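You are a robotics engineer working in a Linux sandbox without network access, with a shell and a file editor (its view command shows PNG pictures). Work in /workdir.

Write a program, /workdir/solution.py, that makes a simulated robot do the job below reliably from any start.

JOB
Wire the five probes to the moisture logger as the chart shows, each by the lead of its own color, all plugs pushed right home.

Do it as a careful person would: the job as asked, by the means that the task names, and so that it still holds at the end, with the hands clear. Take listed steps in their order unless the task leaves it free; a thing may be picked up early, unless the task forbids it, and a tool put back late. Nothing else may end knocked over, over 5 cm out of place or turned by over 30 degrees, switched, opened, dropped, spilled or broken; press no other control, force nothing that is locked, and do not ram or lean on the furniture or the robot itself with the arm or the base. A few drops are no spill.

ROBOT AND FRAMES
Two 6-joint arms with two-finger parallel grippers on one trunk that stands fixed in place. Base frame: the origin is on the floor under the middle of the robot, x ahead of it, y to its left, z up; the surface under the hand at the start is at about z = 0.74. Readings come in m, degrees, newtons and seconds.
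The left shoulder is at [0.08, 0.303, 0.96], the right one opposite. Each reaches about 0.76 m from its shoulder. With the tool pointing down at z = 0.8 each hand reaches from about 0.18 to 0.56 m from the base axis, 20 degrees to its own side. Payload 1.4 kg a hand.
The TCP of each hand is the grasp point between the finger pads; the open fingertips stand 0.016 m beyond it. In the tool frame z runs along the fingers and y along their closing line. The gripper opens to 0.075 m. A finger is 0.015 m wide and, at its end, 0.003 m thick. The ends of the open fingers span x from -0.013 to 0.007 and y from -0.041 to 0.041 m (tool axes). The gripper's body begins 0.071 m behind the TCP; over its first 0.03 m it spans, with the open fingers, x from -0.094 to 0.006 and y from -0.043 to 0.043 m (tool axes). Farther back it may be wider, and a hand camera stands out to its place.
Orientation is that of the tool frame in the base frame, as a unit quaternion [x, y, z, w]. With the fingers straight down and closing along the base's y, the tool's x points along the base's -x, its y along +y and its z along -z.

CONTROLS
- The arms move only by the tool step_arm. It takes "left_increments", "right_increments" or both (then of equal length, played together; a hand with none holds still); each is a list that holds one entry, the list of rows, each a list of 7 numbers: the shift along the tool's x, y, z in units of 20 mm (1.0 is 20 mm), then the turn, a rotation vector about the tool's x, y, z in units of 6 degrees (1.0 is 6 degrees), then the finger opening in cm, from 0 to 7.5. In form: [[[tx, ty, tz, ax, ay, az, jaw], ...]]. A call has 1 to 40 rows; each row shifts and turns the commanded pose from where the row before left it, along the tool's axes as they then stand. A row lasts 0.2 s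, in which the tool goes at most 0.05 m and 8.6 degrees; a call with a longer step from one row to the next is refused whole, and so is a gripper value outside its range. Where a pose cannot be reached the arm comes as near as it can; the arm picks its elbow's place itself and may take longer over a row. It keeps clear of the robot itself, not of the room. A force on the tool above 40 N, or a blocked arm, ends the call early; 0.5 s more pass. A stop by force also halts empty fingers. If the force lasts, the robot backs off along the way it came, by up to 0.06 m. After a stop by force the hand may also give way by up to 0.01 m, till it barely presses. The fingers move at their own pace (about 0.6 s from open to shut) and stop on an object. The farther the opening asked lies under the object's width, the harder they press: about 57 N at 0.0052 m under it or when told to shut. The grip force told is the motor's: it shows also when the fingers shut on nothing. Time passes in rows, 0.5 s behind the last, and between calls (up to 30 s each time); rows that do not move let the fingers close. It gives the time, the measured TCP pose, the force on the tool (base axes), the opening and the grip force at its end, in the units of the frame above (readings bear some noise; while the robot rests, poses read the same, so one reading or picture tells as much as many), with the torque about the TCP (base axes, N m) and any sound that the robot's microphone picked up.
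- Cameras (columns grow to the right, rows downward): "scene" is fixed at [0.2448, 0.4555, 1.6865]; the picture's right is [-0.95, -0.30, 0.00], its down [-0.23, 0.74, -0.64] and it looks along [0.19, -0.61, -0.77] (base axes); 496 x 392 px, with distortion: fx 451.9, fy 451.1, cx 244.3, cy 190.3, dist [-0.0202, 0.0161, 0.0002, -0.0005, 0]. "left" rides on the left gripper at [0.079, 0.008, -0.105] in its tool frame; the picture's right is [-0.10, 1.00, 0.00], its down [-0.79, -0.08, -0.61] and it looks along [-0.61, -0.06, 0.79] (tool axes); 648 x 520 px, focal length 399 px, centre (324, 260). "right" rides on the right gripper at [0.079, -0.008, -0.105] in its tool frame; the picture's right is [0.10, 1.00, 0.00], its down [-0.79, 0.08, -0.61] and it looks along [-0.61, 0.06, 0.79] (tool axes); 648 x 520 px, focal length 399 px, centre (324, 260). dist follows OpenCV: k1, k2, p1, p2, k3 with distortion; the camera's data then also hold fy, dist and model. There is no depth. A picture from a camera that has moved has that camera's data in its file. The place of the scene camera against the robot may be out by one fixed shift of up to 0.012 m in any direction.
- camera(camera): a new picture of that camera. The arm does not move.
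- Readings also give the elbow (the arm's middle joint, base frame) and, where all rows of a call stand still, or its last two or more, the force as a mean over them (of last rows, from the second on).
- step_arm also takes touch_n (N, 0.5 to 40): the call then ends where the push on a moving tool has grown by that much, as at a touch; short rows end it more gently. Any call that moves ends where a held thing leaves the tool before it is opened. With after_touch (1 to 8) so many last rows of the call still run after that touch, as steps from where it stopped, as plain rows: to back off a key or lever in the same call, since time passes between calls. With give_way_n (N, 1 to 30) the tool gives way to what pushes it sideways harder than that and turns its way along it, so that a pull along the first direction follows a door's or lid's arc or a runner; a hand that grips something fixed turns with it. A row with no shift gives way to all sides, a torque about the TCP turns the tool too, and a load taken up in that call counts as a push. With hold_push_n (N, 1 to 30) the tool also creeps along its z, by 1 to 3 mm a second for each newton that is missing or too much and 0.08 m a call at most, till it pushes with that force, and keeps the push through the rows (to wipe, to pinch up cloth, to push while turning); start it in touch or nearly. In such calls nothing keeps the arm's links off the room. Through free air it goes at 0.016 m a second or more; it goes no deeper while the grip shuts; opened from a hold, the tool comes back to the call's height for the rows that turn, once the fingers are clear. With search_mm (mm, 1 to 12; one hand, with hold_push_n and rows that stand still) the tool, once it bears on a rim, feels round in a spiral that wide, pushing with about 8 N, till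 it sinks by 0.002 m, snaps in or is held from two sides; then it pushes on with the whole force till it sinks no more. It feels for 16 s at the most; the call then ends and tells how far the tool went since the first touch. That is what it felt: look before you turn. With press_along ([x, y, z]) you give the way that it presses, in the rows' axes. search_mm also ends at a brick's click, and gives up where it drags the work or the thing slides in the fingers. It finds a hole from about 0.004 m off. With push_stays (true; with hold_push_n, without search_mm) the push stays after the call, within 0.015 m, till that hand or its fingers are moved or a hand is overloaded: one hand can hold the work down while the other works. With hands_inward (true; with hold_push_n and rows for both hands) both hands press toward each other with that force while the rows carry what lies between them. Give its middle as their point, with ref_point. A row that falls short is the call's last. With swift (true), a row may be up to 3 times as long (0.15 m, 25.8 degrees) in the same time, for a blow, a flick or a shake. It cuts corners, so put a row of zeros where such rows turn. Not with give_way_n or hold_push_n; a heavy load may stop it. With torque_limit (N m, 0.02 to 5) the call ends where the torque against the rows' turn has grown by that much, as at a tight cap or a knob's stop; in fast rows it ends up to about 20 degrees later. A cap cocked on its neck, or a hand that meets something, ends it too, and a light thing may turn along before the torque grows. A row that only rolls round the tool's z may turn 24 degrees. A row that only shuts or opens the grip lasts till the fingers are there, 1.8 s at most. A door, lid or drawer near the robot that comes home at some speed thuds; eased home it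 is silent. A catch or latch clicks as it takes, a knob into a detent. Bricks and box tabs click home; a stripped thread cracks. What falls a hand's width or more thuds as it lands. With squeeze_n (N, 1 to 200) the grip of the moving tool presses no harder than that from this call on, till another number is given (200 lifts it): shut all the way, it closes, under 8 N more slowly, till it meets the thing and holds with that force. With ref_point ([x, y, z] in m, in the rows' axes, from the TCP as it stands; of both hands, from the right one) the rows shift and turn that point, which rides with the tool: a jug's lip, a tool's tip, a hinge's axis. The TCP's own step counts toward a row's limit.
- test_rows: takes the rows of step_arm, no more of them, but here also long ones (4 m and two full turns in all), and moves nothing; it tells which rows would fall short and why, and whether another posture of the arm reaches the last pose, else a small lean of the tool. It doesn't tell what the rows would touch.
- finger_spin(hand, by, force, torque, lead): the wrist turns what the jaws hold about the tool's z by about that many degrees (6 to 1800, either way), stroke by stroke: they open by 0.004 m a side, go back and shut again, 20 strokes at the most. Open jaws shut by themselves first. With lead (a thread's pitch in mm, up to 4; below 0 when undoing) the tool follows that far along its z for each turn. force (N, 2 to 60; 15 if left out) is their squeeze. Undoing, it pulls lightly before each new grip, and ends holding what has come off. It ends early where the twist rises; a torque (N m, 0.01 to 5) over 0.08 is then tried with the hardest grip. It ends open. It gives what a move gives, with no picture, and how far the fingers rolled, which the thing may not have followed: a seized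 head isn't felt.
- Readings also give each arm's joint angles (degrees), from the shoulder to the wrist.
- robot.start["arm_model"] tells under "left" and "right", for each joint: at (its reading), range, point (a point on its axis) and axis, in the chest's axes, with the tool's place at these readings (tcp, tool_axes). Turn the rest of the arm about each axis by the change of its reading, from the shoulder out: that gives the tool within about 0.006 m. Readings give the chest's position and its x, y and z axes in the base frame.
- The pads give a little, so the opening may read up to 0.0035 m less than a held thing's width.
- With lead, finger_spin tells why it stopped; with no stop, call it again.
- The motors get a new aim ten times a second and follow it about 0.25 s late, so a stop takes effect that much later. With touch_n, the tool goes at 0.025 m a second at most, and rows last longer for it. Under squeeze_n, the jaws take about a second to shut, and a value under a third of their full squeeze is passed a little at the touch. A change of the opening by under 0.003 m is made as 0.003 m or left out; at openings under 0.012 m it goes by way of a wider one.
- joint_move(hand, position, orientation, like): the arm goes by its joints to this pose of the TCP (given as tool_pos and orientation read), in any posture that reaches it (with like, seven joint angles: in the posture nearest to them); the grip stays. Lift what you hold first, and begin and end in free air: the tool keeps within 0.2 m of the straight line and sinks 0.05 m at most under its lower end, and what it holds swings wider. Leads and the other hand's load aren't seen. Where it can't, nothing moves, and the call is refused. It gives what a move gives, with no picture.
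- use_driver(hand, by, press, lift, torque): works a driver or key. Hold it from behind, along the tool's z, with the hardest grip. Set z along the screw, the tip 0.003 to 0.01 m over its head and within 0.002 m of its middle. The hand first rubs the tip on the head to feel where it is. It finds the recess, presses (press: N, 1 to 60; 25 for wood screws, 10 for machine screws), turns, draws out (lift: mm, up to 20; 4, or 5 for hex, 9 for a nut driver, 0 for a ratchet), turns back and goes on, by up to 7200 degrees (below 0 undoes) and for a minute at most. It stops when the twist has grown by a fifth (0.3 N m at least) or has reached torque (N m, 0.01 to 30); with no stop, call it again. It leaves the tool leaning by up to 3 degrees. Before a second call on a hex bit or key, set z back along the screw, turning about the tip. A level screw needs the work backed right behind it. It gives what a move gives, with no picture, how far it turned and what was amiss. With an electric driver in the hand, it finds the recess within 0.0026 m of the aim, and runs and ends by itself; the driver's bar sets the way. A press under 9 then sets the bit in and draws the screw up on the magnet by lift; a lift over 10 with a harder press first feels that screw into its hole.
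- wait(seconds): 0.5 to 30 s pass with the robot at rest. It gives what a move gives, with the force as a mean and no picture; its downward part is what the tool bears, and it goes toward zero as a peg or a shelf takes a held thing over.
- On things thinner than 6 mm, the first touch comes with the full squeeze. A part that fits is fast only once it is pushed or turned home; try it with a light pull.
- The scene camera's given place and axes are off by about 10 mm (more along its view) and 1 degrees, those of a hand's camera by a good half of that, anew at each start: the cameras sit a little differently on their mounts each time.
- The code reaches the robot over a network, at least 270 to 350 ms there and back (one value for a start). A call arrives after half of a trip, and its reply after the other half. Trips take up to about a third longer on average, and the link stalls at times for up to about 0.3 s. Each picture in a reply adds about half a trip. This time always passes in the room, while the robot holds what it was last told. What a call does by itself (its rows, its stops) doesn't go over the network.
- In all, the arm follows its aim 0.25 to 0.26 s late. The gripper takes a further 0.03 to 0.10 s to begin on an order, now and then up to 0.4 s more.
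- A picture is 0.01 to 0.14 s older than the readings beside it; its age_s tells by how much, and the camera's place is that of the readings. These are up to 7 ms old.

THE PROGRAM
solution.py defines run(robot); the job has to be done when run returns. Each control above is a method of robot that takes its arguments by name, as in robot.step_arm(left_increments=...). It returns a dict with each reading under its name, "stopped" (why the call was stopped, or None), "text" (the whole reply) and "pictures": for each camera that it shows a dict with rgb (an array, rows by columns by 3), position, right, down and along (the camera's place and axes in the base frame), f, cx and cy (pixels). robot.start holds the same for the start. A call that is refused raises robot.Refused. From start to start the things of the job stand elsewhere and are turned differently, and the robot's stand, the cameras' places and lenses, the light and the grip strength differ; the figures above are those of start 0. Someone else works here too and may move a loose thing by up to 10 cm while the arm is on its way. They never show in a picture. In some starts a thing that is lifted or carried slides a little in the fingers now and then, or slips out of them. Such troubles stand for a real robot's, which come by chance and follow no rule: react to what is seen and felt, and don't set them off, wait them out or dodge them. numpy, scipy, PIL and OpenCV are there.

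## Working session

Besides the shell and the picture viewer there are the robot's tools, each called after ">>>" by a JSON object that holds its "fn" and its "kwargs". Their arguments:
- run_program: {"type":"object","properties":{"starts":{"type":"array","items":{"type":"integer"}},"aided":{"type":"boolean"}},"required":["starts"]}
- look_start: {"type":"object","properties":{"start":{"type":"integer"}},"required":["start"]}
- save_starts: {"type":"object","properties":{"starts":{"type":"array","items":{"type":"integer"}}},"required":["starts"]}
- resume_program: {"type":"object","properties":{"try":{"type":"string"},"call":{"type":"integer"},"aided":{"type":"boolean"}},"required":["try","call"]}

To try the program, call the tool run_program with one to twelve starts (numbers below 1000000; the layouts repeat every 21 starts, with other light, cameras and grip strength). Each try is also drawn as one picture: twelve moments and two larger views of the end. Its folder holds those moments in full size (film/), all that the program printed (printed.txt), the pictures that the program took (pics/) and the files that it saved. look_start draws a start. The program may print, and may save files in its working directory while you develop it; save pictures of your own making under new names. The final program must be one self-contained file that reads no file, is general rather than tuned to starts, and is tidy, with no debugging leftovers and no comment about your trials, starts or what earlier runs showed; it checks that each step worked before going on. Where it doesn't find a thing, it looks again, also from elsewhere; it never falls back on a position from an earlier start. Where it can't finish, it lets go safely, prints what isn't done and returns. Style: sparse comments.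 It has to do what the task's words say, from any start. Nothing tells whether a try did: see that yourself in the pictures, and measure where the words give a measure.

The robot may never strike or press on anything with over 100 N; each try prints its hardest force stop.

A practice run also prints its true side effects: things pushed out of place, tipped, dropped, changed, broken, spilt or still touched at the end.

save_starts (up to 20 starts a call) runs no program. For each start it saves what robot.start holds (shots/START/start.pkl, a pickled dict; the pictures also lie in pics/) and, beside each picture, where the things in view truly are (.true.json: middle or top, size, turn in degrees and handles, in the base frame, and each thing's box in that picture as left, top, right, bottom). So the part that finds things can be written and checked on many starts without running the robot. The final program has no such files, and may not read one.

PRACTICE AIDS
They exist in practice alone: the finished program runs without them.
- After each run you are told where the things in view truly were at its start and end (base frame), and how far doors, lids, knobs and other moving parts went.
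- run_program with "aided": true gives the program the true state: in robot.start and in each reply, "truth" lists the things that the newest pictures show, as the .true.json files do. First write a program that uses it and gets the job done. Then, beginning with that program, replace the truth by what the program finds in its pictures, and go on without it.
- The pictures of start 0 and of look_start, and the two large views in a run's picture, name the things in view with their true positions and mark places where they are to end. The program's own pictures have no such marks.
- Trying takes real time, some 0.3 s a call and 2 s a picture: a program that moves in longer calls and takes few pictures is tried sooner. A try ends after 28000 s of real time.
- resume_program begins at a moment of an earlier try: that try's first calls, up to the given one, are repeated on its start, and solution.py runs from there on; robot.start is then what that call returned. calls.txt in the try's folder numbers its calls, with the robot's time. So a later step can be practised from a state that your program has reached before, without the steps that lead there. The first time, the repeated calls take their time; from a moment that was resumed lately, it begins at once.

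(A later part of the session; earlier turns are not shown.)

```bash
cd /workdir && cat src/see.py src/bench.py
```

```text
def find_fingertips(views):
    """The pixels of the open fingertips: what is never table in any of the pictures is finger."""
    warm = np.min([cv2.GaussianBlur(view.warm, (0, 0), 0.8) for view in views], axis=0)
    tips = []
    for left, root in ((150, 130), (370, 470)):
        part = warm[150:300, left:left + 130]
        mask = np.uint8(part > (np.median(part[:15]) + np.median(warm[310:340, root:root + 30])) / 2)
        count, labels, stats, _ = cv2.connectedComponentsWithStats(
            cv2.morphologyEx(mask, cv2.MORPH_OPEN, np.ones((3, 3))))
        if count < 2:
            return None
        v, u = np.nonzero(labels == 1 + stats[1:, 4].argmax())
        tips.append([left + u[v < v.min() + 5].mean(), 150 + v.min()])
    tips = np.array(tips)
    return tips if tips[:, 1].min() > 152 and 180 < norm(tips[0] - tips[1]) < 285 else None


def find_rings(view):
    """The pixels of the middles of the free ports: grey discs on black."""
    points, uv = view.from_above(PORT_Z)
    grey = view.tone.mean(axis=2)
    plan = sample(grey, uv)
    score = cv2.erode(plan * view.shows(points), hoop(6)) - cv2.dilate(plan, hoop(13))
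    found = []
    for centre in points[peaks(cv2.GaussianBlur(score, (0, 0), 1), 0.2, 15)]:
        def outline(x):
            stretch = np.array([[1 + x[2], x[4], 0], [x[4], 1 + x[3], 0], [0, 0, 1]])
            return [centre + flat(x[:3]) + circle(PORT_RADIUS * k) @ stretch for k in (1, 1.01)]

        x, good = fit_outline(view, grey, outline, np.zeros(5), np.array([0.005, 0.005, 0.2, 0.2, 0.1]), (4, 2))
        if good.mean() > 0.75:
            found.append(view.project(centre + flat(x[:3])))
    return np.reshape(found, (-1, 2))


def find_sockets(view):
    """The colour and the pixel of each free socket: an evenly coloured disc with a dark hole."""
    points, uv = view.from_above(SOCKET_Z)
    plan = sample(view.bright, uv)
    low, high = cv2.erode(plan, hoop(6, 10)), cv2.dilate(plan, hoop(6, 10))
    depth = np.maximum(low - cv2.GaussianBlur(plan, (0, 0), 0.8), 0) * (high - low < 0.3) * view.shows(points)
    found = []
    for i, j in zip(*peaks(depth, 0.12, 15)):
        rim = view.project(points[i, j] + circle(0.008, 12))
        colours = [c for c in COLOURS if np.mean(sample(view.shade(c), rim) > 0) > 0.8]
        near = np.s_[max(i - 3, 0):i + 4, max(j - 3, 0):j + 4]
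        if colours:
            found.append((colours[0], np.average(uv[near].reshape(-1, 2), axis=0, weights=depth[near].ravel())))
    return found


def row_of_ports(points):
    """Which of the points are five in a row at the ports' pitch, from the robot's left to its right."""
    for first, last in itertools.permutations(points, 2):
        if first[1] > last[1] and abs(norm(last - first) / (4 * PORT_PITCH) - 1) < 0.15:
            gaps = lengths(np.linspace(first, last, 5)[:, None] - points)
            if gaps.min(axis=1).max() < 0.006:
                return gaps.argmin(axis=1)
    return None


def marks_on(view, centre, axis, along, across=(0,)):
    """Pixels of a grid, given in mm along and across rods, as these face the camera."""
    side = np.cross(axis, centre - view.origin)
    side /= lengths(side)[..., None]
    grid = np.array(list(itertools.product(along, across))) / 1000
    return view.project(centre[..., None, :] + grid[:, :1] * axis[..., None, :] + grid[:, 1:] * side[..., None, :])


def plug_likeness(view, colour, centre, axis):
    """How well the body of a plug at each of these poses fills a patch of its colour: up to 2."""
    tint = view.tint(colour)
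    core = marks_on(view, centre, axis, (-10, -5, 0, 5, 10))
    full = np.maximum(sample(tint, core).mean(axis=-1, keepdims=True), 0.6)

    def share(along, across):
        return np.clip(3 * sample(tint, marks_on(view, centre, axis, along, across)) / full - 1, 0, 1).mean(axis=-1)

    body = share((-12, -6, 0, 6, 12), (-4.5, 0, 4.5)) * np.minimum(
        1.6 * np.mean(sample(view.shade(colour), core) > 0, axis=-1), 1)
    return body + 0.5 * (1 - share((-10, 0, 10), (-9, 9))) + 0.5 * (1 - share((-19, 19), (-5, 5)))


def cylinder_outline(view, centre, axis, radius, half, ends=(-1, 1)):
    sight = centre - view.origin
    across = unit(np.cross(axis, sight))
    bulge = np.cross(axis, across) * np.sign(sight @ axis)
    edge = [(centre + s * half * axis + k * radius * across, k * across)
            for s in np.linspace(-0.85, 0.85, 8) for k in (-1, 1)]
    edge += [(centre + k * half * axis + radius * (np.cos(a) * across + k * np.sin(a) * bulge), k * axis)
             for a in np.radians(np.linspace(40, 140, 8)) for k in ends]
    points, outward = np.array(edge).transpose(1, 0, 2)
    return points, points + 1e-4 * outward


def find_plugs(view, colour, bench, z=TABLE + PLUG_RADIUS):
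    """The middle, the heading of the pin and the score of each plug that lies level at that height."""
    tint = view.tint(colour)
    width = cv2.distanceTransform(np.uint8((view.shade(colour) > -0.05) & (tint > 0.45)), cv2.DIST_L2, 5)
    v, u = peaks(width * view.free, 2, 3)
    points = view.on_plane(np.column_stack([u, v]), z)
    depth = (points - view.origin) @ view.axes[:, 2]
    radius = width[v, u] * depth / view.focal
    inland = colour != "white" or bench.mapped(bench.ground, points) > 0.006
    points = points[(radius > 0.0036) & (radius < 0.016) & (depth < 0.5) & inland & bench.in_sight(view, points)][:1500]
    axes = circle(1.0, 36)
    centres = points[:, None, None] + np.array([-0.005, 0, 0.005])[:, None, None] * axes
    centres, axes = centres.reshape(-1, 3), np.broadcast_to(axes, centres.shape).reshape(-1, 3)
    score = plug_likeness(view, colour, centres, axes)
    centres, axes, score = centres[score > 1.5], axes[score > 1.5], score[score > 1.5]
    relief, body, pin = (sample(view.bright, marks_on(view, centres, axes, along))
                         for along in ((-22, -20, -18), (-5, 0, 5), (20, 22, 24)))
    score += 0.5 * np.clip((np.minimum(body.mean(axis=1), pin.mean(axis=1)) - relief.min(axis=1)) / 0.8, 0, 1)
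    if colour == "white":
        score -= np.maximum(0.4 - sample(view.table, marks_on(view, centres, axes, (-15, 0, 15), (-13, 13))).mean(axis=1), 0)
    found = []
    while len(score) and score.max() > 2.2 and len(found) < 4:
        centre, axis = centres[score.argmax()], axes[score.argmax()]

        def plug(x):
            return centre + flat(x[:3]) + x[3] * (view.origin - centre) / (view.origin - centre)[2], turn(UP * x[2]) @ axis

        x, good = fit_outline(view, np.clip(tint, 0.1, 0.9),
                              lambda x: cylinder_outline(view, *plug(x), PLUG_RADIUS, PLUG_HALF),
                              np.zeros(4), np.array([0.003, 0.003, 0.15, 0.006]), (5, 3, 2))
        if good.mean() > 0.36 and view.shows(centre + np.outer([-0.022, 0, 0.022], axis)).all():
            found.append((centre + flat(x[:3]), plug(x)[1], score.max(), good.mean()))
        offset = centres - centre
        score[(abs(offset @ axis) < 0.028) & (abs(offset @ np.cross(UP, axis)) < 0.01)] = 0
    return found


def merge_plugs(views, colour, bench):
    """The plugs that these pictures agree on, the surest first."""
    seen = [(centre, axis, (score - 2.1) * (0.3 + edges) * (unit(view.origin - centre)[2] / norm(view.origin - centre)) ** 2)
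            for view in views for centre, axis, score, edges in find_plugs(view, colour, bench)]
    centres, axes, weights = (np.array(part) for part in zip(*seen)) if seen else np.zeros((3, 0))
    plugs = []
    while weights.any() and len(plugs) < 2:
        close = lengths(centres[:, None] - centres) < 0.012
        group = close[(close @ weights).argmax()]
        best = (weights * group).argmax()
        plugs.append((centres[best], axes[best] * np.sign((weights * group) @ axes @ axes[best])))
        weights[group | (lengths(centres - centres[best]) > LEAD_LENGTH)] = 0
    return plugs


def cord_mask(view, colour):
    """The pixels of thin lines of that colour."""
    shade = view.shade(colour)
    image, least = (view.bright, 0.3) if colour == "white" else (shade, 0.1)
    thin = cv2.morphologyEx(image, cv2.MORPH_TOPHAT, cv2.getStructuringElement(cv2.MORPH_ELLIPSE, (15, 15))) > least
    return cv2.morphologyEx(np.uint8(thin & (shade > 0.02) & view.free), cv2.MORPH_OPEN, np.ones((2, 2)))


def find_cord(views, colour, bench, top=0.93, least=1.0):
    """Points of a cord in space: on each ray through it, the place that the other pictures agree on."""
    masks = [cord_mask(view, colour) for view in views]
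    gaps = [cv2.distanceTransform(1 - mask, cv2.DIST_L2, 5) for mask in masks]
    cloud = [np.zeros((0, 3))]
    for view, mask in zip(views, masks):
        uv = np.argwhere(mask)[np.argsort(-cv2.GaussianBlur(np.float32(mask), (0, 0), 2)[mask > 0]), ::-1]
        uv = uv[np.unique(uv // 5, axis=0, return_index=True)[1]]
        points = view.on_plane(uv[:, None], np.arange(TABLE - 0.004, top, 0.003)[:, None])
        others = [(second, gap) for second, gap in zip(views, gaps) if second is not view]
        fits = [second.shows(points) * np.maximum(
            1 - sample(gap, second.project(points)) * lengths(points - second.origin) / second.focal / 0.004, -1)
            for second, gap in others]
        score = sum((np.maximum(fit, 0) for fit in fits), 0 * points[..., 0])
        likely = score > 0.8 * least
        for (second, _), fit in zip(others, fits):
            score[likely] += np.minimum(fit[likely], 0) * bench.in_sight(second, points[likely])
        score[likely] *= bench.in_sight(view, points[likely])
        score[:, 1:-1] = (score[:, :-2] + 2 * score[:, 1:-1] + score[:, 2:]) / 4
        best = points[np.arange(len(uv)), score.argmax(axis=1)]
        cloud.append(best[(score.max(axis=1) > least) & (lengths(best - view.origin) < 0.6)])
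    return np.vstack(cloud)


def trace_cord(cloud, anchor):
    """The points of a cloud that make up one cord, its direction at each, and the way along it to each.

    The way counts from the anchor, or without one from an end.
    """
    nodes, axes, tree = [], [], KDTree(cloud)
    for point in cloud[np.unique(np.rint(cloud / 0.006), axis=0, return_index=True)[1]]:
        near = cloud[tree.query_ball_point(point, 0.014)]
        spread, directions = np.linalg.eigh(np.cov(near.T)) if len(near) > 9 else (np.zeros(3), None)
        if spread[2] > max(3 * spread[1], 0.005 ** 2):
            axes.append(directions[:, 2])
            nodes.append(near.mean(axis=0) + axes[-1] * (axes[-1] @ (point - near.mean(axis=0))))
    if len(nodes) < 5:
        return np.zeros((0, 3)), np.zeros((0, 3)), np.zeros(0)
    count, nodes = len(nodes), np.array(nodes + [anchor] * (anchor is not None))
    gaps = lengths(nodes[:, None] - nodes)
    links = np.where(gaps < 0.014, gaps, minimum_spanning_tree(gaps * (gaps < (0.05 if anchor is None else 0.1))).toarray())
    ways = dijkstra(links, directed=False)
    ways[ways > CORD_LENGTH + 0.04] = -1
    way = ways[ways.max(axis=1).argmax() if anchor is None else -1, :count]
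    return nodes[:count][way >= 0], np.array(axes)[way >= 0], way[way >= 0]


def cord_shift(view, colour, points, across):
    """How far these points of a cord must move across to lie on it in the picture, or None if it is not there."""
    shifts = np.arange(-0.018, 0.0181, 0.0005)
    uv = view.project(points + np.multiply.outer(shifts, across)[:, None])
    score = sample(cv2.GaussianBlur(np.float32(cord_mask(view, colour)), (0, 0), 2), uv).mean(axis=1) - 12 * abs(shifts)
    return shifts[score.argmax()] if score.max() > 0.25 else None


def crowding(view, centre, axis):
    """How much of the room for a finger beside a plug is taken up by cords."""
    grid = np.array(list(itertools.product(np.linspace(-0.011, 0.007, 7), np.linspace(0.009, 0.017, 5), [0])))
    marks = at_height(centre, TABLE + CORD_RADIUS) + np.array([grid, grid * [1, -1, 1]]) @ frame(UP, axis).T
    beside = abs((marks - centre) @ unit(np.cross(axis, centre - view.origin))) > PLUG_RADIUS + 0.002
    cords = np.max([cord_mask(view, colour) for colour in COLOURS], axis=0)
    return np.mean(sample(cords, view.project(marks)) * beside, axis=1).max()


def read_chart(view):
    """The index of each colour's port. The rows run from port 1 down to port 5, each led by a disc of its colour."""
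    coloured, discs = [colour for colour in COLOURS if colour != "white"], []
    for colour in coloured:
        width = cv2.distanceTransform(np.uint8((view.shade(colour) > 0) & view.free), cv2.DIST_L2, 5)
        v, u = peaks(cv2.GaussianBlur(width, (0, 0), 1.5), 5, 15)
        discs.append(sorted(zip(u, v, width[v, u]), key=lambda disc: -disc[2])[:5])
    best = -np.inf, None
    for choice in map(np.array, itertools.product(*discs)):
        rays, radius = view.rays(choice[:, :2]), choice[:, 2].mean()
        order = np.argsort(-rays[:, 2] / lengths(rays))
        for gap in range(5) if choice[:, 2].min() > 0.75 * radius else ():
            rows = np.delete(np.arange(5), gap)
            step, first = np.polyfit(rows, choice[order, :2], 1)
            if lengths(first + np.outer(rows, step) - choice[order, :2]).max() < 0.3 * radius < norm(step) / 7 < radius / 2:
                white = sample(view.tone.min(axis=2), first + gap * step + circle(0.5 * radius, 12)[:, :2]).min()
                if white > best[0]:
                    best = white, {"white": gap, **{coloured[k]: int(row) for k, row in zip(order, rows)}}
    return best[1]


def held_likeness(view, colour, centre, axis):
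    """How well the edges of the body, the strain relief and the pin lie on edges of the picture."""
    across = np.cross(axis, centre - view.origin)
    across /= lengths(across)[:, None]
    near = np.cross(axis, across)
    tail_first = np.sum(axis * (centre - view.origin), axis=1) > 0

    def drop(image, inner, outer, angles):
        marks = [(a, r * np.cos(t), r * np.sin(t)) for a, r in (inner, outer) for t in np.radians(angles)]
        values = sample(image, view.project(centre[:, None] + np.array(marks) / 1000 @ np.stack([axis, near, across], axis=1)))
        return values[:, :len(angles)] - values[:, len(angles):]

    def fit(edges):
        return sum(weight * np.tanh(drop(*edge) / scale).mean(axis=1) for *edge, scale, weight in edges)

    tint, light = np.clip(view.tint(colour), 0, 1), np.log(np.exp(view.bright) - 5)
    arc, wide = np.arange(-50, 51, 20), np.arange(-90, 91, 30)
    from_behind = [(tint, (13.5, 6.5), (14.9, 6.5), arc, 0.4, 3), (light, (-13.8, 4.5), (-14.8, 3.6), arc, 0.7, 2),
                   (light, (-24.2, 2.3), (-22.8, 2.6), wide, 0.7, 1.5)]
    from_ahead = [(tint, (13.5, 6.5), (14.9, 6.5), 180 + arc, 0.4, 3), (tint, (-13.5, 6.5), (-14.9, 6.5), arc, 0.4, 2),
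                  (light, (-24.2, 2.3), (-22.8, 2.6), wide, 0.7, 1.5)]
    sides = [(tint, (a, 6), (a, 7), (-90, 90), 0.4, 0.7) for a in (-8, 0, 6, 12)]
    sides += [(light, (a, r + 0.5), (a, r - 0.5), (-90, 90), 0.7, 0.5) for a, r in ((-19, 3.3), (-22.5, 2.8))]
    pin = np.hstack([drop(view.tone, *edge) for edge in (((28, 0), (29.4, 0), (0,)), ((27.2, 1), (28.3, 1.8), (-90, 90)),
< truncated lines 267-326 >
... * (lengths(points - guess) < reach)
    depth = (cv2.erode(plan, hoop(9)) - cv2.dilate(plan, hoop(1, 3))) * seen
    if depth.max() < 0.25:
        return None
    near = lengths(points - points[np.unravel_index(depth.argmax(), depth.shape)]) < 0.0028
    dark = np.maximum(np.median(plan[near]) / 2 + plan[near].min() / 2 + 0.1 - plan[near], 0)
    return np.average(points[near], axis=0, weights=dark)


def outside(a, b):
    return np.hypot(np.maximum(a, 0), np.maximum(b, 0)) + np.minimum(np.maximum(a, b), 0)


class Bench:
    """Where the logger and the probes stand, and which plugs are in."""

    def __init__(self):
        self.logger = None
        self.sockets, self.homes = {}, {}
        self.block_yaw = 0.0
        self.wiring = {}
        self.seated = set()
        self.tried, self.doubted, self.stalled = [], [], []
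        self.plugs = {colour: [] for colour in COLOURS}
        self.cords = {colour: np.zeros((0, 3)) for colour in COLOURS}
        self.places = {colour: [] for colour in COLOURS}
        self.ground = self.chart = self.lid_pattern = None

    def ports(self, logger=None):
        x, y, yaw = self.logger if logger is None else logger
        return np.array([x, y, PORT_Z]) + np.outer(np.arange(-2, 3) * PORT_PITCH, [np.cos(yaw), np.sin(yaw), 0])

    def set_ports(self, points):
        along = points[-1] - points[0]
        self.logger = np.r_[points.mean(axis=0)[:2], np.arctan2(along[1], along[0])]

    def boxes(self):
        """The logger and the wood block: middle, long axis, half length, half width, top."""
        along = heading(np.degrees(self.logger[2]))
        return [(flat(self.logger) - PORT_SETBACK * np.cross(UP, along), along, 0.12, 0.0425, PORT_Z),
                (flat(self.sockets["green"]), heading(self.block_yaw), 0.07, 0.0475, PROBE_TOP)]

    def lid(self, skew=0, margin=0):
        half = 0.126 + margin, 0.048 + margin
        return level_grid(at_height(self.logger, PORT_Z), np.degrees(self.logger[2]) + skew, half, 0.001)

    def posts(self):
        """All that is round: middle, radius, top."""
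        posts = [(hole, 0.008, hole[2] + 0.042) for hole in (self.hole(*key) for key in self.seated)]
        for colour, socket in self.sockets.items():
            posts.append((socket, SOCKET_RADIUS, SOCKET_Z))
            if colour == "white":
                posts += [(socket, 0.029, PROBE_TOP), (socket, 0.052, TABLE + 0.008)]
            elif colour != "green":
                posts.append((socket, 0.05, PROBE_TOP))
        return posts

    def hole(self, colour, end):
        return self.sockets[colour] if end == "probe" else self.ports()[self.wiring[colour]]

    def anchor(self, colour):
        """The top of the one plug of this lead that is in, or None."""
        return next((self.hole(*key) + 0.04 * UP for key in self.seated if key[0] == colour), None)

    def tug(self, colour, places):
        """The cost of the pull on the seated plug of a lead when the other is brought to these places."""
        span = lengths(flat(places - (places if self.anchor(colour) is None else self.anchor(colour))))
        return np.where(span < 0.38, 200 * np.maximum(span - 0.3, 0), np.inf)

    def expect(self, colour, *places):
        """Forget how a lead lay, and note where to look for it."""
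        self.plugs[colour], self.cords[colour] = [], np.zeros((0, 3))
        self.places[colour] = [at_height(place, TABLE) for place in places]

    def lead_room(self, colour, points):
        """The distance of points from the other leads."""
        others = [c for c in COLOURS if c != colour]
        plugs = [centre + np.outer([-0.02, 0, 0.02], axis) for c in others for centre, axis in self.plugs[c]]
        return np.minimum(distances(points, [self.cords[c] for c in others]), distances(points, plugs) - 0.01)

    def clearance(self, points, chart=True):
        """The distance of points from the nearest thing on the table."""
        sides = [(lengths((points - middle)[..., :2]) - radius, top) for middle, radius, top in self.posts()]
        for middle, along, long, wide, top in self.boxes():
            a, b = abs((points - middle) @ along) - long, abs((points - middle) @ np.cross(UP, along)) - wide
            sides.append((outside(a, b), top))
        room = np.min([outside(side, points[..., 2] - top) for side, top in sides], axis=0)
        if chart and self.chart is not None:
            room = np.minimum(room, self.mapped(self.chart, points) + 0.3 * (points[..., 2] - TABLE))
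        return room

    def litter_room(self, points, but):
        """The level distance of each set of points from the loose plugs, leaving out the plug at the given place."""
        room = np.ones(len(points))
        for centre, axis in itertools.chain(*self.plugs.values()):
            offset = points - centre
            gap = outside(abs(offset @ axis) - 0.018, abs(offset @ np.cross(UP, axis)) - PLUG_RADIUS).min(axis=1)
            room = np.where(lengths(but - centre) > 0.006, np.minimum(room, gap), room)
        return room

    def walls(self):
        """Places at the foot of upright faces to lever a pin against, the way into the face, and how little they are liked."""
        for light, (middle, along, long, wide, _) in enumerate(self.boxes()):
            across, drift = np.cross(UP, along), middle - self.homes.setdefault(light, middle)
            for normal, depth, side, half in ((along, long, across, wide), (across, wide, along, min(long, 0.105))):
                half -= 0.015 + 0.012 * light
                for sign, shift, skew in itertools.product((-1, 1), np.linspace(-half, half, 7), (0, 15, -15)):
                    yield (middle + sign * depth * normal + shift * side + TABLE * UP, turn(UP * np.radians(skew)) @ normal * -sign,
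                           5 * light + 35 * abs(shift) + abs(skew) / 6 + 400 * shortfall(sign * normal @ drift, -0.012))
        for colour, socket in self.sockets.items():
            for angle in range(0, 360, 15) if colour not in ("green", "white") else ():
                yield at_height(socket, TABLE) + 0.05 * heading(angle), -heading(angle), 2

    def in_sight(self, view, points):
        """Whether nothing stands between the camera and these points."""
        rise = (view.origin - points) / (view.origin[2] - points[..., 2:])
        seen = np.min([self.clearance(points + rise * h, False) for h in (0.006, 0.02, 0.035, 0.045, 0.06)], axis=0) > 0
        if self.chart is not None:
            seen &= (self.mapped(self.chart, points) > 0) & (self.mapped(self.ground, points) > -0.012)
        return seen

    @staticmethod
    def mapped(grid, points):
        return sample(grid, (points[..., 1::-1] - MAP_CORNER[::-1]) / MAP_CELL)

    def footing(self, points):
        """How much free table there is round these points."""
        return np.minimum(self.clearance(points), self.mapped(self.ground, points))

    def note(self, view):
        """Bring the places of the probes and the logger up to date with a picture."""
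        for colour, uv in find_sockets(view):
            socket = view.on_plane(uv, SOCKET_Z)
            if ((colour, "probe") not in self.seated and norm(socket - view.origin) < 0.4
                    and 0.01 < norm(socket - self.sockets[colour]) < 0.13):
                log('  SOCKET MOVED', view.n, colour, socket * 1000)
                self.sockets[colour] = socket
        self.track_logger(view)

    def empty_holes(self, view):
        """Which of the holes that should have a plug in them are seen to be empty."""
        seen = [(colour, "port", uv, PORT_Z) for uv in find_rings(view) for colour in COLOURS]
        seen += [(colour, "probe", uv, SOCKET_Z) for colour, uv in find_sockets(view)]
        return self.seated & {(colour, end) for colour, end, uv, z in seen
                              if norm(view.on_plane(uv, z) - self.hole(colour, end)) < 0.01}

    def shown(self, view, points):
        return view.shows(points) & self.in_sight(view, points) & (lengths(points - view.origin) < 0.42)

    def track_logger(self, view):
        """Find the lid's print in a picture and follow the logger if it has moved. False if it is not found."""
        def fit(skew, reach):
            return (*match(pattern(view, self.lid(skew, reach)), self.lid_pattern), skew)

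        if view.shows(self.lid()).mean() < 0.2 or norm(view.origin - self.ports()[2]) > 0.45:
            return False
        score, shift, skew = fit(0, 0.008)
        log('  lid', view.n, round(float(score), 2), shift, 'share', view.shows(self.lid()).mean().round(2))
        if score < 0.44:
            score, shift, skew = max((fit(skew, 0.14) for skew in range(-30, 31, 3)), key=lambda f: f[0] - abs(f[2]) / 300)
            log('  lid wide', round(float(score), 2), shift, skew)
        if score > 0.44 and (skew or norm(shift) > 6):
            yaw = self.logger[2] + np.radians(skew)
            self.logger = np.r_[self.logger[:2] + (turn(UP * yaw) @ np.r_[shift, 0])[:2] / 1000, yaw]
            log('  LOGGER MOVED', self.logger * 1000)
        return score > 0.44

    def map_table(self, views):
        """Distances to the table's rim and to the foot of the chart, and how the wood block is turned."""
        points = np.dstack(np.meshgrid(*(np.arange(n) * MAP_CELL + c for n, c in zip(MAP_SIZE, MAP_CORNER)),
                                       [TABLE], indexing="ij"))
        bare = np.any([view.shows(points) & (sample(view.table, view.project(points)) > 0.5) for view in views], axis=0)
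        disc = cv2.getStructuringElement(cv2.MORPH_ELLIPSE, (9, 9))
        room = self.clearance(points, False)
        top = cv2.morphologyEx(np.uint8(bare | (room < 0.015)), cv2.MORPH_OPEN, np.ones((3, 3)))
        top = cv2.morphologyEx(top, cv2.MORPH_CLOSE, disc)
        behind = points[..., 0] > self.logger[0] + 0.12
        top[behind & (room < 0.06)] = 1
        labels = cv2.connectedComponents(top)[1]
        top = labels == np.median(labels[room < 0])

        def distance(mask):
            inner, outer = (cv2.distanceTransform(np.uint8(m), cv2.DIST_L2, 5) for m in (mask, ~mask))
            return (inner - outer) * MAP_CELL

        self.ground = distance(top)
        self.chart = distance(top | (points[..., 0] < self.logger[0] + 0.22) | (abs(points[..., 1] - self.logger[1]) > 0.4))
        self.turn_block(views)

    def turn_block(self, views):
        rim = np.array([(a * 0.066, b * 0.0435, 0) for a in np.linspace(-1, 1, 13) for b in np.linspace(-1, 1, 9)
                        if max(abs(a), abs(b)) == 1])
        yaws = np.arange(0, 180, 1.5)
        points = at_height(self.sockets["green"], PROBE_TOP) + rim @ turns(UP, np.radians(yaws)).transpose(0, 2, 1)
        misses = sum(np.sum(view.shows(points) & (sample(view.shade("wood"), view.project(points)) < 0), axis=1)
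                     for view in views if view.shows(self.sockets["green"]))
        if np.ndim(misses):
            self.block_yaw = yaws[sum(np.roll(misses, k) * (6 - abs(k)) for k in range(-5, 6)).argmin()]

    def guess_sockets(self, sights):
        """Place the probes roughly. False if one is missing."""
        middle = self.ports()[2]
        for colour in COLOURS:
            points = np.reshape([view.on_plane(uv, SOCKET_Z) for view, _, sockets, _ in sights
                                 for c, uv in sockets if c == colour], (-1, 3))
            points = points[(lengths(points - middle) < 0.5) & (abs(points[:, 0] - middle[0]) < 0.26)]
            if len(points):
                close = lengths(points[:, None] - points) < 0.04
                self.sockets[colour] = np.median(points[close[close.sum(axis=1).argmax()]], axis=0)
        return len(self.sockets) == len(COLOURS)

    def calibrate(self, arms, tips, sights, loose):
        """Fit the errors of the arms and cameras together with the places of the ports, sockets and plugs."""
        things = [(c, "socket", socket) for c, socket in self.sockets.items()]
        things += [(c, "plug", centre) for c, plugs in self.plugs.items() for centre, _ in plugs]
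        places = np.array([place for _, _, place in things]).reshape(-1, 3)
        marks = []
        for view, rings, sockets, plugs in sights:
            seen = []
            for kind, found, reach in (("socket", sockets, 0.05 if loose else 0.015), ("plug", plugs, 0.02)):
                for colour, uv in found:
                    gaps = [(norm(view.on_plane(uv, place[2]) - place), k) for k, (*name, place) in enumerate(things)
                            if name == [colour, kind]]
                    if gaps and min(gaps)[0] < reach:
                        seen.append((5 + min(gaps)[1], uv))
            points = view.on_plane(rings, PORT_Z)
            row = row_of_ports(points)
            if row is not None:
                seen += enumerate(rings[row])
            elif not loose:
                gaps = lengths(points[:, None] - self.ports())
                seen += [(gap.argmin(), uv) for gap, uv in zip(gaps, rings) if gap.min() < 0.012]
            if seen:
                marks.append((view, [k for k, _ in seen], np.array([uv for _, uv in seen])))
        errors = np.r_[np.radians([1, 1, 1, 2, 1.5, 3]), [0.01] * 3, np.radians([0.7] * 3), 0.008, 0.004, 0.003]
        spread = np.r_[errors, errors, 0.1, 0.1, 0.3, [0.1] * 2 * len(places)]
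        prior = np.r_[np.zeros(30), self.logger, places[:, :2].ravel()]

        @functools.lru_cache(4)
        def cameras(arm, _):
            return {view: arm.eye(*arm.pose(view.q)) for view, _, _ in marks if view.arm is arm}

        def misses(x):
            arms[0].errors, arms[1].errors, self.logger, places[:, :2] = x[:15], x[15:30], x[30:33], x[33:].reshape(-1, 2)
            points, out = np.vstack([self.ports(), places]), [(x - prior) / spread]
            for view, which, uv in marks:
                view.origin, view.axes = cameras(view.arm, view.arm.errors.tobytes())[view]
                out.append((view.project(points[which]) - uv).ravel())
            for view, uv in tips:
                view.origin, view.axes = view.arm.eye(np.zeros(3), np.eye(3))
                out.append((view.project(FINGERTIPS) - uv).ravel())
            return np.concatenate(out)

        fit = least_squares(misses, np.r_[arms[0].errors, arms[1].errors, prior[30:]], x_scale=spread,
                            loss="soft_l1" if loose else "cauchy", f_scale=2.0, max_nfev=25)
        left = misses(fit.x)[len(prior):]
        self.sockets = dict(zip(self.sockets, places))
        for view, *_ in sights:
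            view.place()
        log('calibrated', len(left), np.median(abs(left)).round(2), np.mean(abs(left) > 3).round(2), self.logger * 1000, {c: s[:2] * 1000 for c, s in self.sockets.items()})
        for arm in arms: log(arm.side, np.degrees(arm.errors[:6]), arm.errors[6:9] * 1000, np.degrees(arm.errors[9:12]), arm.errors[12:] * 1000)
```

```bash
cd /workdir && cat src/plan.py
```

```text
def hand_points():
    """Points on the shut fingers, the gripper's body and the camera (tool axes), and the finger each moves with."""
    z, flank, thick = np.array(FINGER[::-1]).T
    points = []
    for h in np.linspace(0.016, -0.054, 8):
        back = np.interp(h, z, flank)
        points += [(x, sign * np.interp(h, z, thick), h, sign)
                   for x in np.linspace(0.007, back, 2 - int(back / 0.02)) for sign in (-1, 1)]
    points += itertools.product(np.linspace(-0.094, 0.006, 6), np.linspace(-0.05, 0.05, 6), (-0.062, -0.1), [0])
    points += [(x, y, z, 0) for x, z in ((0.03, -0.085), (0.055, -0.088), (0.08, -0.09), (0.1, -0.1), (0.108, -0.125))
               for y in (-0.028, -0.01, 0.01, 0.028)]
    return np.array(points)[:, :3], np.outer(np.array(points)[:, 3], [0, 0.5, 0])


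HAND, HAND_OPENS = hand_points()


def hand_at(p, R, opening):
    return p[..., None, :] + (HAND + np.multiply.outer(opening, HAND_OPENS)) @ np.swapaxes(R, -1, -2)


def hand_room(bench, points):
    return np.minimum(bench.clearance(points).min(axis=-1), points[..., HAND[:, 2] < -0.02, 2].min(axis=-1) - TABLE)


def grasp_pose(centre, axis, part, tilt):
    """The pose that pinches a level part with the fingertips down on what it lies on."""
    R = np.stack([axis, np.cross(axis, UP), 0 * axis - UP], axis=-1) @ tilt
    corners = np.array([(x, y * (part.radius + 0.003), 0.016) for x in (-0.004, 0.007) for y in (-1, 1)])
    up = R[..., 2, :]
    depth = (part.height + (up @ corners.T).min(axis=-1)) / up[..., 2]
    return centre - part.setback * axis - depth[..., None] * R[..., 2], R


def one_rod(centre, axis):
    return centre[None], axis[None], np.zeros(1)


def batches(costs, possible, size):
    """The indices of the possible choices, the cheapest first, in parts of that size."""
    order = np.argsort(costs)
    order = order[possible[order]][:40 * size]
    return [order[k:k + size] for k in range(0, len(order), size)]


def plan_grasp(arm, bench, rods, part, angles):
    """The cheapest grasp of one of the rods (middles, axes, costs) at one of the angles (skew, lean, pitch, cost)."""
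    centres, axes, costs = (np.repeat(item, len(angles), axis=0) for item in rods)
    tilts = np.tile(Rot.from_euler("ZXY", angles[:, :3], degrees=True).as_matrix(), (len(rods[0]), 1, 1))
    p, R = grasp_pose(centres, axes, part, tilts)
    above = p - HOVER * R[..., 2]
    margin = np.minimum(arm.margin(p, R), arm.margin(above, R))
    costs = costs + np.tile(angles[:, 3], len(rods[0])) + 0.3 * shortfall(margin, 10)
    costs += sum(20 * (lengths(centres - part.setback * axes - place) < 0.015) for place in bench.tried)
    best = Grasp(np.inf)
    for some in batches(costs, margin > 2, 100):
        if costs[some[0]] > best.cost:
            break
        for spare, penalty in ((0.018, 0), (0.011, 2)):
            skew = np.arctan2(abs(tilts[some, 0, 1]), abs(tilts[some, 1, 1]))
            opening = np.minimum((2 * part.radius + spare + 0.01 * np.sin(skew)) / np.cos(skew), 0.055)
            low = hand_at(p[some] + 0.005 * UP * (part is CORD), R[some], opening)
            room = np.minimum(hand_room(bench, low), hand_room(bench, hand_at(above[some], R[some], opening)))
            room = np.minimum(room, bench.litter_room(low[:, :8], centres[some]) + 0.002)
            total = np.where(room > 0.002, costs[some] + penalty + 600 * shortfall(room, 0.012), np.inf)
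            if total.min() < best.cost:
                k = some[total.argmin()]
                best = Grasp(total.min(), arm, centres[k], axes[k], part, tilts[k], opening[total.argmin()], angles, k // len(angles))
    return best


def pivot_path(wall, held, goal, shares, lever=LEVER):
    """Poses that carry the pinch up and toward a wall, round the pin's tip, from one angle of the plug to another.

    wall holds the place of the tip, the way into the wall and how far the hand leans at first, once or for many walls.
    The plug ends just so steep that its pin, and not its body, touches the wall.
    """
    tip, inward, first = wall
    share = np.reshape(shares, (-1,) + (1,) * np.ndim(tip))
    lean = np.radians(first + (goal + STEEPEST - 92 - first) * share ** 2)
    slope = np.radians(STEEPEST + (first + 90 - held - STEEPEST) * (1 - share) ** 2)
    x, z = inward * np.cos(lean) - UP * np.sin(lean), -UP * np.cos(lean) - inward * np.sin(lean)
    R = np.stack([x, np.cross(z, x), z], axis=-1)
    pinch = UP * (0.005 * share + lever * np.sin(slope)) - inward * (lever * np.cos(slope) + PIN_RADIUS * np.sin(slope))
    return tip + pinch - R @ PINCH, R


def plan_pivot(arm, bench, colour, held, goal, start):
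    """The cheapest wall at which a plug, held at that angle to the fingers, can be levered round to the goal."""
    styles = ((0, 0.009), (9, 0.009), (18, 0.009), (9, 0.019), (18, 0.019))
    feet, inward, costs, flatter, height = (np.array(part) for part in zip(*(
        wall + style for wall, style in itertools.product(bench.walls(), styles))))
    walls = feet + np.outer(height, UP), inward, (max(held - 60, goal + STEEPEST - 92) - flatter)[:, None]
    costs += flatter / 7 + 150 * (height - 0.009) + 15 * lengths(flat(feet - start)) + bench.tug(colour, feet)
    costs += 200 * shortfall(bench.lead_room(colour, feet - 0.02 * inward), 0.02)
    costs += sum(4 * (lengths(flat(feet - place)) < 0.05) for place in bench.stalled)
    p, R = pivot_path(walls, held, goal, np.linspace(0, 1, 4))
    p, R = np.vstack([p, p[[0, 3]] - 0.025 * inward + [[0 * UP], [0.05 * UP]]]), R[[0, 1, 2, 3, 0, 3]]
    margin = arm.margin(p.reshape(-1, 3), R.reshape(-1, 3, 3)).reshape(len(p), -1).min(axis=0)
    costs += 0.3 * shortfall(margin, 10)
    best = np.inf, None
    for part in batches(costs, margin > 3, 30):
        if costs[part[0]] >= best[0]:
            break
        room = bench.clearance(hand_at(p[:, part], R[:, part], 0.013))
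        room = np.min([room[..., HAND[:, 2] < -0.02].min(axis=(0, 2)), room[4].min(axis=1),
                       bench.clearance(walls[0][part] - 0.05 * inward[part]) - 0.02], axis=0)
        total = np.where(room > 0.002, costs[part] + 400 * shortfall(room, 0.01), np.inf)
        if total.min() < best[0]:
            best = total.min(), [item[part[total.argmin()]] for item in walls]
    return best


def plan_seat(arm, bench, hole, plug, trail):
    """The cost and the axes of the best way to hold a plug (tip and axis in the tool's axes) upright over a hole."""
    upright = frame(-UP, unit(arm.base - flat(hole))) @ frame(plug[1], np.array([1.0, 0, 0])).T
    rolls = np.arange(-100, 101, 10)
    R = turns(UP, np.radians(rolls)) @ upright
    p = hole - R @ plug[0]
    margin = np.minimum(arm.margin(p + 0.025 * UP, R), arm.margin(p - 0.04 * UP, R))
    room = bench.clearance(hand_at(p - PIN_LENGTH * UP, R, 0.024)[:, HAND[:, 2] < -0.02]).min(axis=-1)
    costs = abs(rolls) / 60 + 2 * (1 + R[:, :, 0] @ trail) + 0.3 * np.maximum(15 - margin, 0) + 300 * np.maximum(0.02 - room, 0)
    costs[(margin < 2) | (room < 0.002)] = np.inf
    return costs.min(), R[costs.argmin()]


def held_at(angle):
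    """The tip and the axis, in the tool's axes, of a plug that points so many degrees away from the fingers."""
    axis = turn([0, np.radians(angle), 0]) @ UP
    return PINCH + (LEVER - 0.002) * axis, axis


def gripped(grasp):
    tip, axis = held_at(np.sign(grasp.tilt[0, 0]) * np.degrees(np.arccos(grasp.tilt[0, 2])))
    return tip + grasp.part.setback * axis, axis


def grasp_angles(skews, leans, pitches, extra):
    """Rows of skew, lean, pitch and cost. Fingers that both lean and point back reach only the top of a rod."""
    angles = np.array(list(itertools.product(skews, leans, pitches)), float)
    slant, lean, pitch = abs(np.sin(np.radians(angles[:, 0]))), abs(angles[:, 1]), angles[:, 2]
    return np.column_stack([angles, (3 + lean / 2) * slant + 6 * slant ** 2 + extra(slant, lean, pitch)])


SKEWS = np.array([0, 18, -18, 36, -36, 52, -52])
CORD_ANGLES = grasp_angles(
    np.r_[SKEWS, SKEWS + 180], (0, 8, -8, 15, -15), (0, 12, -12, 24, -24, -36),
    lambda slant, lean, pitch: (lean / 4.5) ** 2 + abs(pitch) / 15 + shortfall(pitch, -12) * (0.1 + 2 * slant + lean / 8))
PLUG_ANGLES = grasp_angles(
    np.r_[SKEWS, SKEWS + 180], (0, 8, -8, 16, -16, 24, -24), (0, 12, -12, 24, -24, -33, 31),
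    lambda slant, lean, pitch: (lean / 12) ** 2 + abs(pitch) / 15 + 20 * ((lean > 8) & (pitch < -12)))
NECK_ANGLES = np.vstack([grasp_angles(
    SKEWS[:3] + back, range(-42, 43, 7), pitches,
    lambda slant, lean, pitch: 6 + (lean / 22) ** 4 + abs(pitch) / 15 + shortfall(pitch, -12) * lean / 40)
    for back, pitches in ((0, (-12, 0, 10, 18, 25, 31)), (180, (0, -12, -24, -33)))])
PIN_FIRST_ANGLES = grasp_angles(
    range(-36, 37, 12), range(-12, 13, 6), (-15, -8, 0, 8, 15, 22),
    lambda slant, lean, pitch: (lean / 6) ** 2 + abs(pitch - 15) / 10 + shortfall(pitch, 0) / 2 + 20 * ((lean > 8) & (pitch < -12)))


def roll_of(arm):
    p, R = arm.pose()
    return roll_to(arm, p, turn(np.cross(-UP, R[:, 2])).T @ R[:, 0])


def roll_to(arm, p, toward):
    """The roll, within the wrist's range, that turns the camera from the base's side to that side."""
    inward = unit(arm.base - flat(p))
    return np.clip(np.arctan2(np.cross(inward, toward)[2], inward @ toward), -1.88, 1.88)


def hanging_pose(arm, p, roll):
    """The pose at p, or nearer to the base if need be, that leans away from the base no more than it must."""
    inward = unit(arm.base - flat(p))
    R = turns(np.cross(UP, inward), np.radians(np.arange(121))) @ frame(-UP, turn(UP * roll) @ inward)
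    for back in np.arange(0, 0.3, 0.01):
        margin = arm.margin(p + back * inward, R)
        if margin.max() > 4:
            break
    return p + back * inward, R[np.minimum(margin, 12).argmax()]


def glide(arm, start, end, count):
    """Hanging poses from one point and roll to another, starting and ending gently."""
    shares = 0.5 - 0.5 * np.cos(np.linspace(0, np.pi, count + 1)[1:])
    return [hanging_pose(arm, x[:3], x[3]) for x in np.r_[start] + np.outer(shares, np.r_[end] - np.r_[start])]


def dangling(arm, point, roll, plug):
    """The hanging pose at which the cord of a held plug comes down from that point."""
    return hanging_pose(arm, point + 0.06 * flat(hanging_pose(arm, point, roll)[1] @ plug[1]), roll)


def overreach(arm, points):
    return 200 * np.maximum(lengths(points - arm.kin.point[1]) - 0.71, 0)


def lanes(bench, length, gaps, skews, straights=(1,)):
    """Lines of points that lead away from the logger's ends; after a straight part they bend away from the robot."""
    middle, along = bench.boxes()[0][:2]
    back = np.cross(UP, along)
    sign, gap, shift, skew, straight = np.array(list(itertools.product(
        (-1, 1), gaps, np.linspace(-0.06, 0.06, 9), skews, straights))).T[..., None, None]
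    bend = np.radians(skew) + np.clip((np.arange(0, length, LANE_STEP)[:, None] - straight) / 0.07, 0, 1.7)
    steps = LANE_STEP * (sign * np.cos(bend) * along + np.sin(bend) * back)
    tips = middle + sign * (0.12 + gap) * along + shift * back + TABLE * UP
    return tips + np.cumsum(steps, axis=1) - steps


def pick_costs(centres, axes, seats):
    """How awkward it is to plug in plugs that lie about so. seats tells for each arm how awkward all but the grasp is."""
    costs = 0
    for near in axes @ turns(UP, np.radians([-18, 0, 18])):
        options = []
        for skew in SKEWS[:5]:
            pose = grasp_pose(centres + 0.015 * near, near, PLUG, Rot.from_euler("ZY", (skew, 10), degrees=True).as_matrix())
            options += [min(seat, 30) + abs(skew) / 10 + np.clip(10 - arm.margin(*pose), 0, 16) for arm, seat in seats.items()]
        costs += np.min(options, axis=0) / 3
    return costs


def spot_costs(bench, colour, lines, seats):
    """How bad a place the start of each line is for the pin of a plug."""
    tips, outs, beds = lines[:, 0], (lines[:, 1] - lines[:, 0]) / LANE_STEP, (lines[:, :2] + lines[:, 1:3]) / 2
    costs = pick_costs(tips + LEVER * outs + PLUG_RADIUS * UP, -outs, seats)
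    costs += 300 * shortfall(bench.footing(beds).min(axis=1), 0.06)
    costs += 400 * shortfall(bench.lead_room(colour, beds).min(axis=1), 0.035)
    return costs + 30 * lengths(flat(tips - bench.hole(colour, "port"))) + 15 * lengths(flat(tips - bench.hole(colour, "probe")))


def resting_pose(arm, bench, line, plug):
    """The pose and the roll that put a held plug, or else a cord, down at the start of a line; None if there are none."""
    out = unit(line[1] - line[0])
    toward = np.cross(UP, out) * np.sign(out[1]) if plug is None else -out * np.sign(plug[1][0])
    place = line[0] + (LEVER if plug is None else norm(plug[0] - PINCH)) * out + 0.02 * UP
    roll = roll_to(arm, place, toward)
    p, R = hanging_pose(arm, place, roll)
    if plug is not None:
        ends = np.array([plug[0], plug[0] - 0.014 * plug[1], plug[0] - 0.045 * plug[1], [0, 0, 0.016]]) @ R[2]
        p[2] = TABLE - np.min(ends - [0, 0.005, 0.005, 0.001])
    if (norm(flat(p - place)) < 0.005 and R[:, 0] @ toward > 0.7 and arm.margin(np.array([p, p + 0.08 * UP]), R).min() > 2
            and hand_room(bench, hand_at(p, R, 0.024)) > 0.004):
        return (p, R), roll
    return None


def plan_place(arm, bench, colour, plug, seats):
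    """The best way to put the loose plug of a lead down beside the logger, its cord running back to the seated one."""
    lines = lanes(bench, 0.125, (0.08, 0.11, 0.14, 0.18, 0.22, 0.26), range(-180, 180, 20))
    back = flat(bench.anchor(colour) - lines[:, 1])
    bend = np.arccos(np.clip(np.sum(back * (lines[:, 1] - lines[:, 0]), axis=1) / lengths(back) / LANE_STEP, -1, 1))
    costs = spot_costs(bench, colour, lines, seats) + 60 * shortfall(bench.mapped(bench.ground, lines[:, 3:]).min(axis=1), 0.11)
    costs += bench.tug(colour, lines[:, 2]) + 80 * shortfall(lengths(back), 0.23) + 3 * bend ** 2
    best = Lay(np.inf)
    for k in np.argsort(costs)[:400]:
        if costs[k] >= best.cost:
            break
        rest = resting_pose(arm, bench, lines[k], plug)
        if rest and costs[k] + 30 * (1 + rest[0][1][2, 2]) < best.cost:
            best = Lay(costs[k] + 30 * (1 + rest[0][1][2, 2]), [rest[0]], rest[1], lines[k, :2])
    return best


def plan_lay(arm, bench, colour, plug, seats):
    """The best way to lay out a whole lead that hangs by one plug, or else by its cord, along the table's front."""
    lines = lanes(bench, LEAD_LENGTH, (0.04, 0.06, 0.09), (-12, 0, 12), (0.2, 0.26, 0.32, 0.38, 0.44))
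    slopes = lines + np.outer(LANE_STEP * np.arange(lines.shape[1]) - 0.045, UP)
    costs = spot_costs(bench, colour, lines, seats) + overreach(arm, slopes).max(axis=1) / 2
    for weight, room, wanted in ((300, bench.mapped(bench.ground, lines), 0.08), (200, bench.clearance(lines[:, 3:]), 0.04),
                                 (200, bench.lead_room(colour, lines), 0.04)):
        costs += weight * shortfall(room.min(axis=1), wanted + 0.03 * (plug is None))
    for k in np.argsort(costs)[:200]:
        rest = resting_pose(arm, bench, lines[k], plug)
        if rest:
            pose, roll = rest
            poses = [hanging_pose(arm, p, roll) if plug is None else dangling(arm, p, roll, plug) for p in slopes[k, :3:-1]]
            return Lay(costs[k], poses + [pose], roll, lines[k])
    return Lay(np.inf)


def beds(bench, colour, end, seats, reach=0.27):
    """Lines round one hole of a lead on which its other plug may come to rest: their costs, points and ways out."""
    outs = circle(1.0, 180)
    lines = at_height(bench.hole(colour, end), TABLE) + reach * np.linspace(1, 1.55, 6)[:, None] * outs[:, None]
    room = np.minimum(bench.clearance(lines), bench.mapped(bench.ground, lines) - 0.02)
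    costs = 300 * shortfall(room.min(axis=1), 0.08) + 400 * shortfall(bench.lead_room(colour, lines).min(axis=1), 0.04)
    costs += 50 * np.maximum(lines[:, 3, 0] - bench.logger[0] - 0.05, 0) + pick_costs(lines[:, 1] + PLUG_RADIUS * UP, outs, seats)
    costs += sum(1.5 * (outs @ unit(flat(bench.hole(*key) - bench.hole(colour, end))) > 0.9) for key in bench.seated)
    return costs + 5 * lengths(flat(lines[:, 3] - bench.hole(colour, other(end)))), lines, outs


def plan_trail(arm, bench, colour, end, plug, seats):
    """The best way to bring a lead that hangs by one plug down to that plug's hole, the rest trailing on the table."""
    costs, lines, outs = beds(bench, colour, end, seats)
    costs += overreach(arm, lines[:, -1] + 0.45 * UP)
    k, hole = costs.argmin(), bench.hole(colour, end)
    roll = roll_to(arm, hole, -outs[k])
    poses = [dangling(arm, p, roll, plug) for p in np.linspace(lines[k, -1] + 0.45 * UP, hole + 0.12 * UP, 14)]
    return Lay(costs[k], poses, roll, lines[k])


def plan_draw(arm, bench, colour, end, way, side, seats):
    """The best way to lay out the loose plug of a lead whose other plug is in, with the cord held so far from that.

    The loose end leaves the fingers on that side of the tool's x. A long loose end trails, and its plug lands nearer.
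    """
    best, foot = Lay(np.inf), at_height(bench.anchor(colour), TABLE)
    reach = np.interp(way, [0.24, 0.31], [0.12, 0.27])
    for cost, line, out in sorted(zip(*beds(bench, colour, other(end), seats, reach)), key=lambda bed: bed[0])[:40]:
        place = foot + (way - np.interp(way, [0.24, 0.31], [0.05, 0.11])) * out + 0.035 * UP
        roll = roll_to(arm, place, side * out)
        p, R = hanging_pose(arm, place, roll)
        while hand_room(bench, hand_at(p, R, 0.024)) < 0.01:
            p = p + 0.01 * UP
        cost += 100 * norm(p - place) + 30 * (1 + R[2, 2])
        if cost < best.cost:
            best = Lay(cost, [hanging_pose(arm, foot + (way - 0.06) * out + 0.15 * UP, roll), (p, R)], roll, line)
    return best


def cord_rods(bench, cord, axes, way, others, best_way):
    """Where a traced cord may be pinched: level rods that point along it, their costs, and the way to each."""
    offsets, further = cord - cord[:, None], way - way[:, None]
    near = lengths(offsets) < 0.02
    sense = np.sum(near * further * np.sum(offsets * axes[:, None], axis=2), axis=1)
    level = flat(axes) * np.where(sense < 0, -1, 1)[:, None]
    room = np.minimum(bench.clearance(cord), cord[:, 2] - TABLE)
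    centres = cord - np.outer(np.minimum(room - CORD_RADIUS, 0.012), UP)
    costs = 80 * abs(way - best_way) + 100 * shortfall(way, best_way - 0.1) + 15 * axes[:, 2] ** 2 + 15 * np.any(near & (abs(further) > 0.06), axis=1)
    costs += 1500 * shortfall(distances(centres, others), 0.025) + 3 * (centres[:, 2] > TABLE + 0.008)
    some = np.unique(np.rint(cord / 0.015), axis=0, return_index=True)[1]
    return (centres[some], level[some] / lengths(level[some])[:, None], costs[some]), way[some]


def sliding_poses(arm, bench, tips):
    """The cost and the poses that lead the shut fingertips through these points, leaning no more than they must."""
    leans, best = np.arange(0, 46, 3), (np.inf, None)
    for roll in np.radians([-100, -60, 0, 60, 100]):
        poses = []
        for tip in tips:
            inward = unit(arm.base - flat(tip))
            R = turns(np.cross(UP, inward), np.radians(leans)) @ frame(-UP, turn(UP * roll) @ inward)
            p = tip - R @ FINGERTIPS.mean(axis=0)
            reached = np.minimum(arm.margin(p, R), arm.margin(p + 0.03 * UP, R)) > 4
            if reached.any():
                poses.append((p[reached.argmax()], R[reached.argmax()]))
        if len(poses) == len(tips):
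            room = min(hand_room(bench, hand_at(p, R, 0.0)) for p, R in poses)
            cost = 20 * (1 + poses[0][1][2, 2]) + 400 * max(0.015 - room, 0)
            if room > 0.005 and cost < best[0]:
                best = cost, poses
    return best


def plan_drag(arm, bench, cord, axes, way):
    """The best way to hook a cord with the shut fingers and to drag it over the table to where it can be grasped."""
    def trouble(points):
        return 150 * np.maximum(lengths(flat(points - arm.base)) - 0.52, 0) + 200 * shortfall(bench.footing(points), 0.06)

    some = np.unique(np.rint(cord / 0.02), axis=0, return_index=True)[1]
    some = some[(cord[some, 2] < TABLE + 0.008) & (abs(way[some] - way.max() / 2) < way.max() / 2 - 0.03)]
    node, angle, length = np.reshape(list(itertools.product(some, range(24), (0.05, 0.08, 0.11))), (-1, 3)).T
    points, toward = at_height(cord[node.astype(int)], TABLE + 0.002), circle(1.0, 24)[angle.astype(int)]
    square = abs(np.cross(axes[node.astype(int)], toward)[:, 2])
    paths = np.linspace(points - toward * 0.02 / np.maximum(square, 0.7)[:, None], points + toward * length[:, None], 6, axis=1)
    costs = trouble(paths[:, -1]) + 10 * (1 - square) + sum(5 * (lengths(points - place) < 0.03) for place in bench.tried)
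    possible = (square > 0.7) & (bench.footing(paths).min(axis=1) > 0.018) & (trouble(paths[:, -1]) < trouble(points) - 4)
    best = Lay(np.inf)
    for k, in batches(costs, possible, 1):
        cost, poses = sliding_poses(arm, bench, paths[k]) if costs[k] < best.cost else (np.inf, None)
        if costs[k] + cost < best.cost:
            best = Lay(costs[k] + cost, poses, None, np.array([points[k], paths[k, -1]]))
    return best
```

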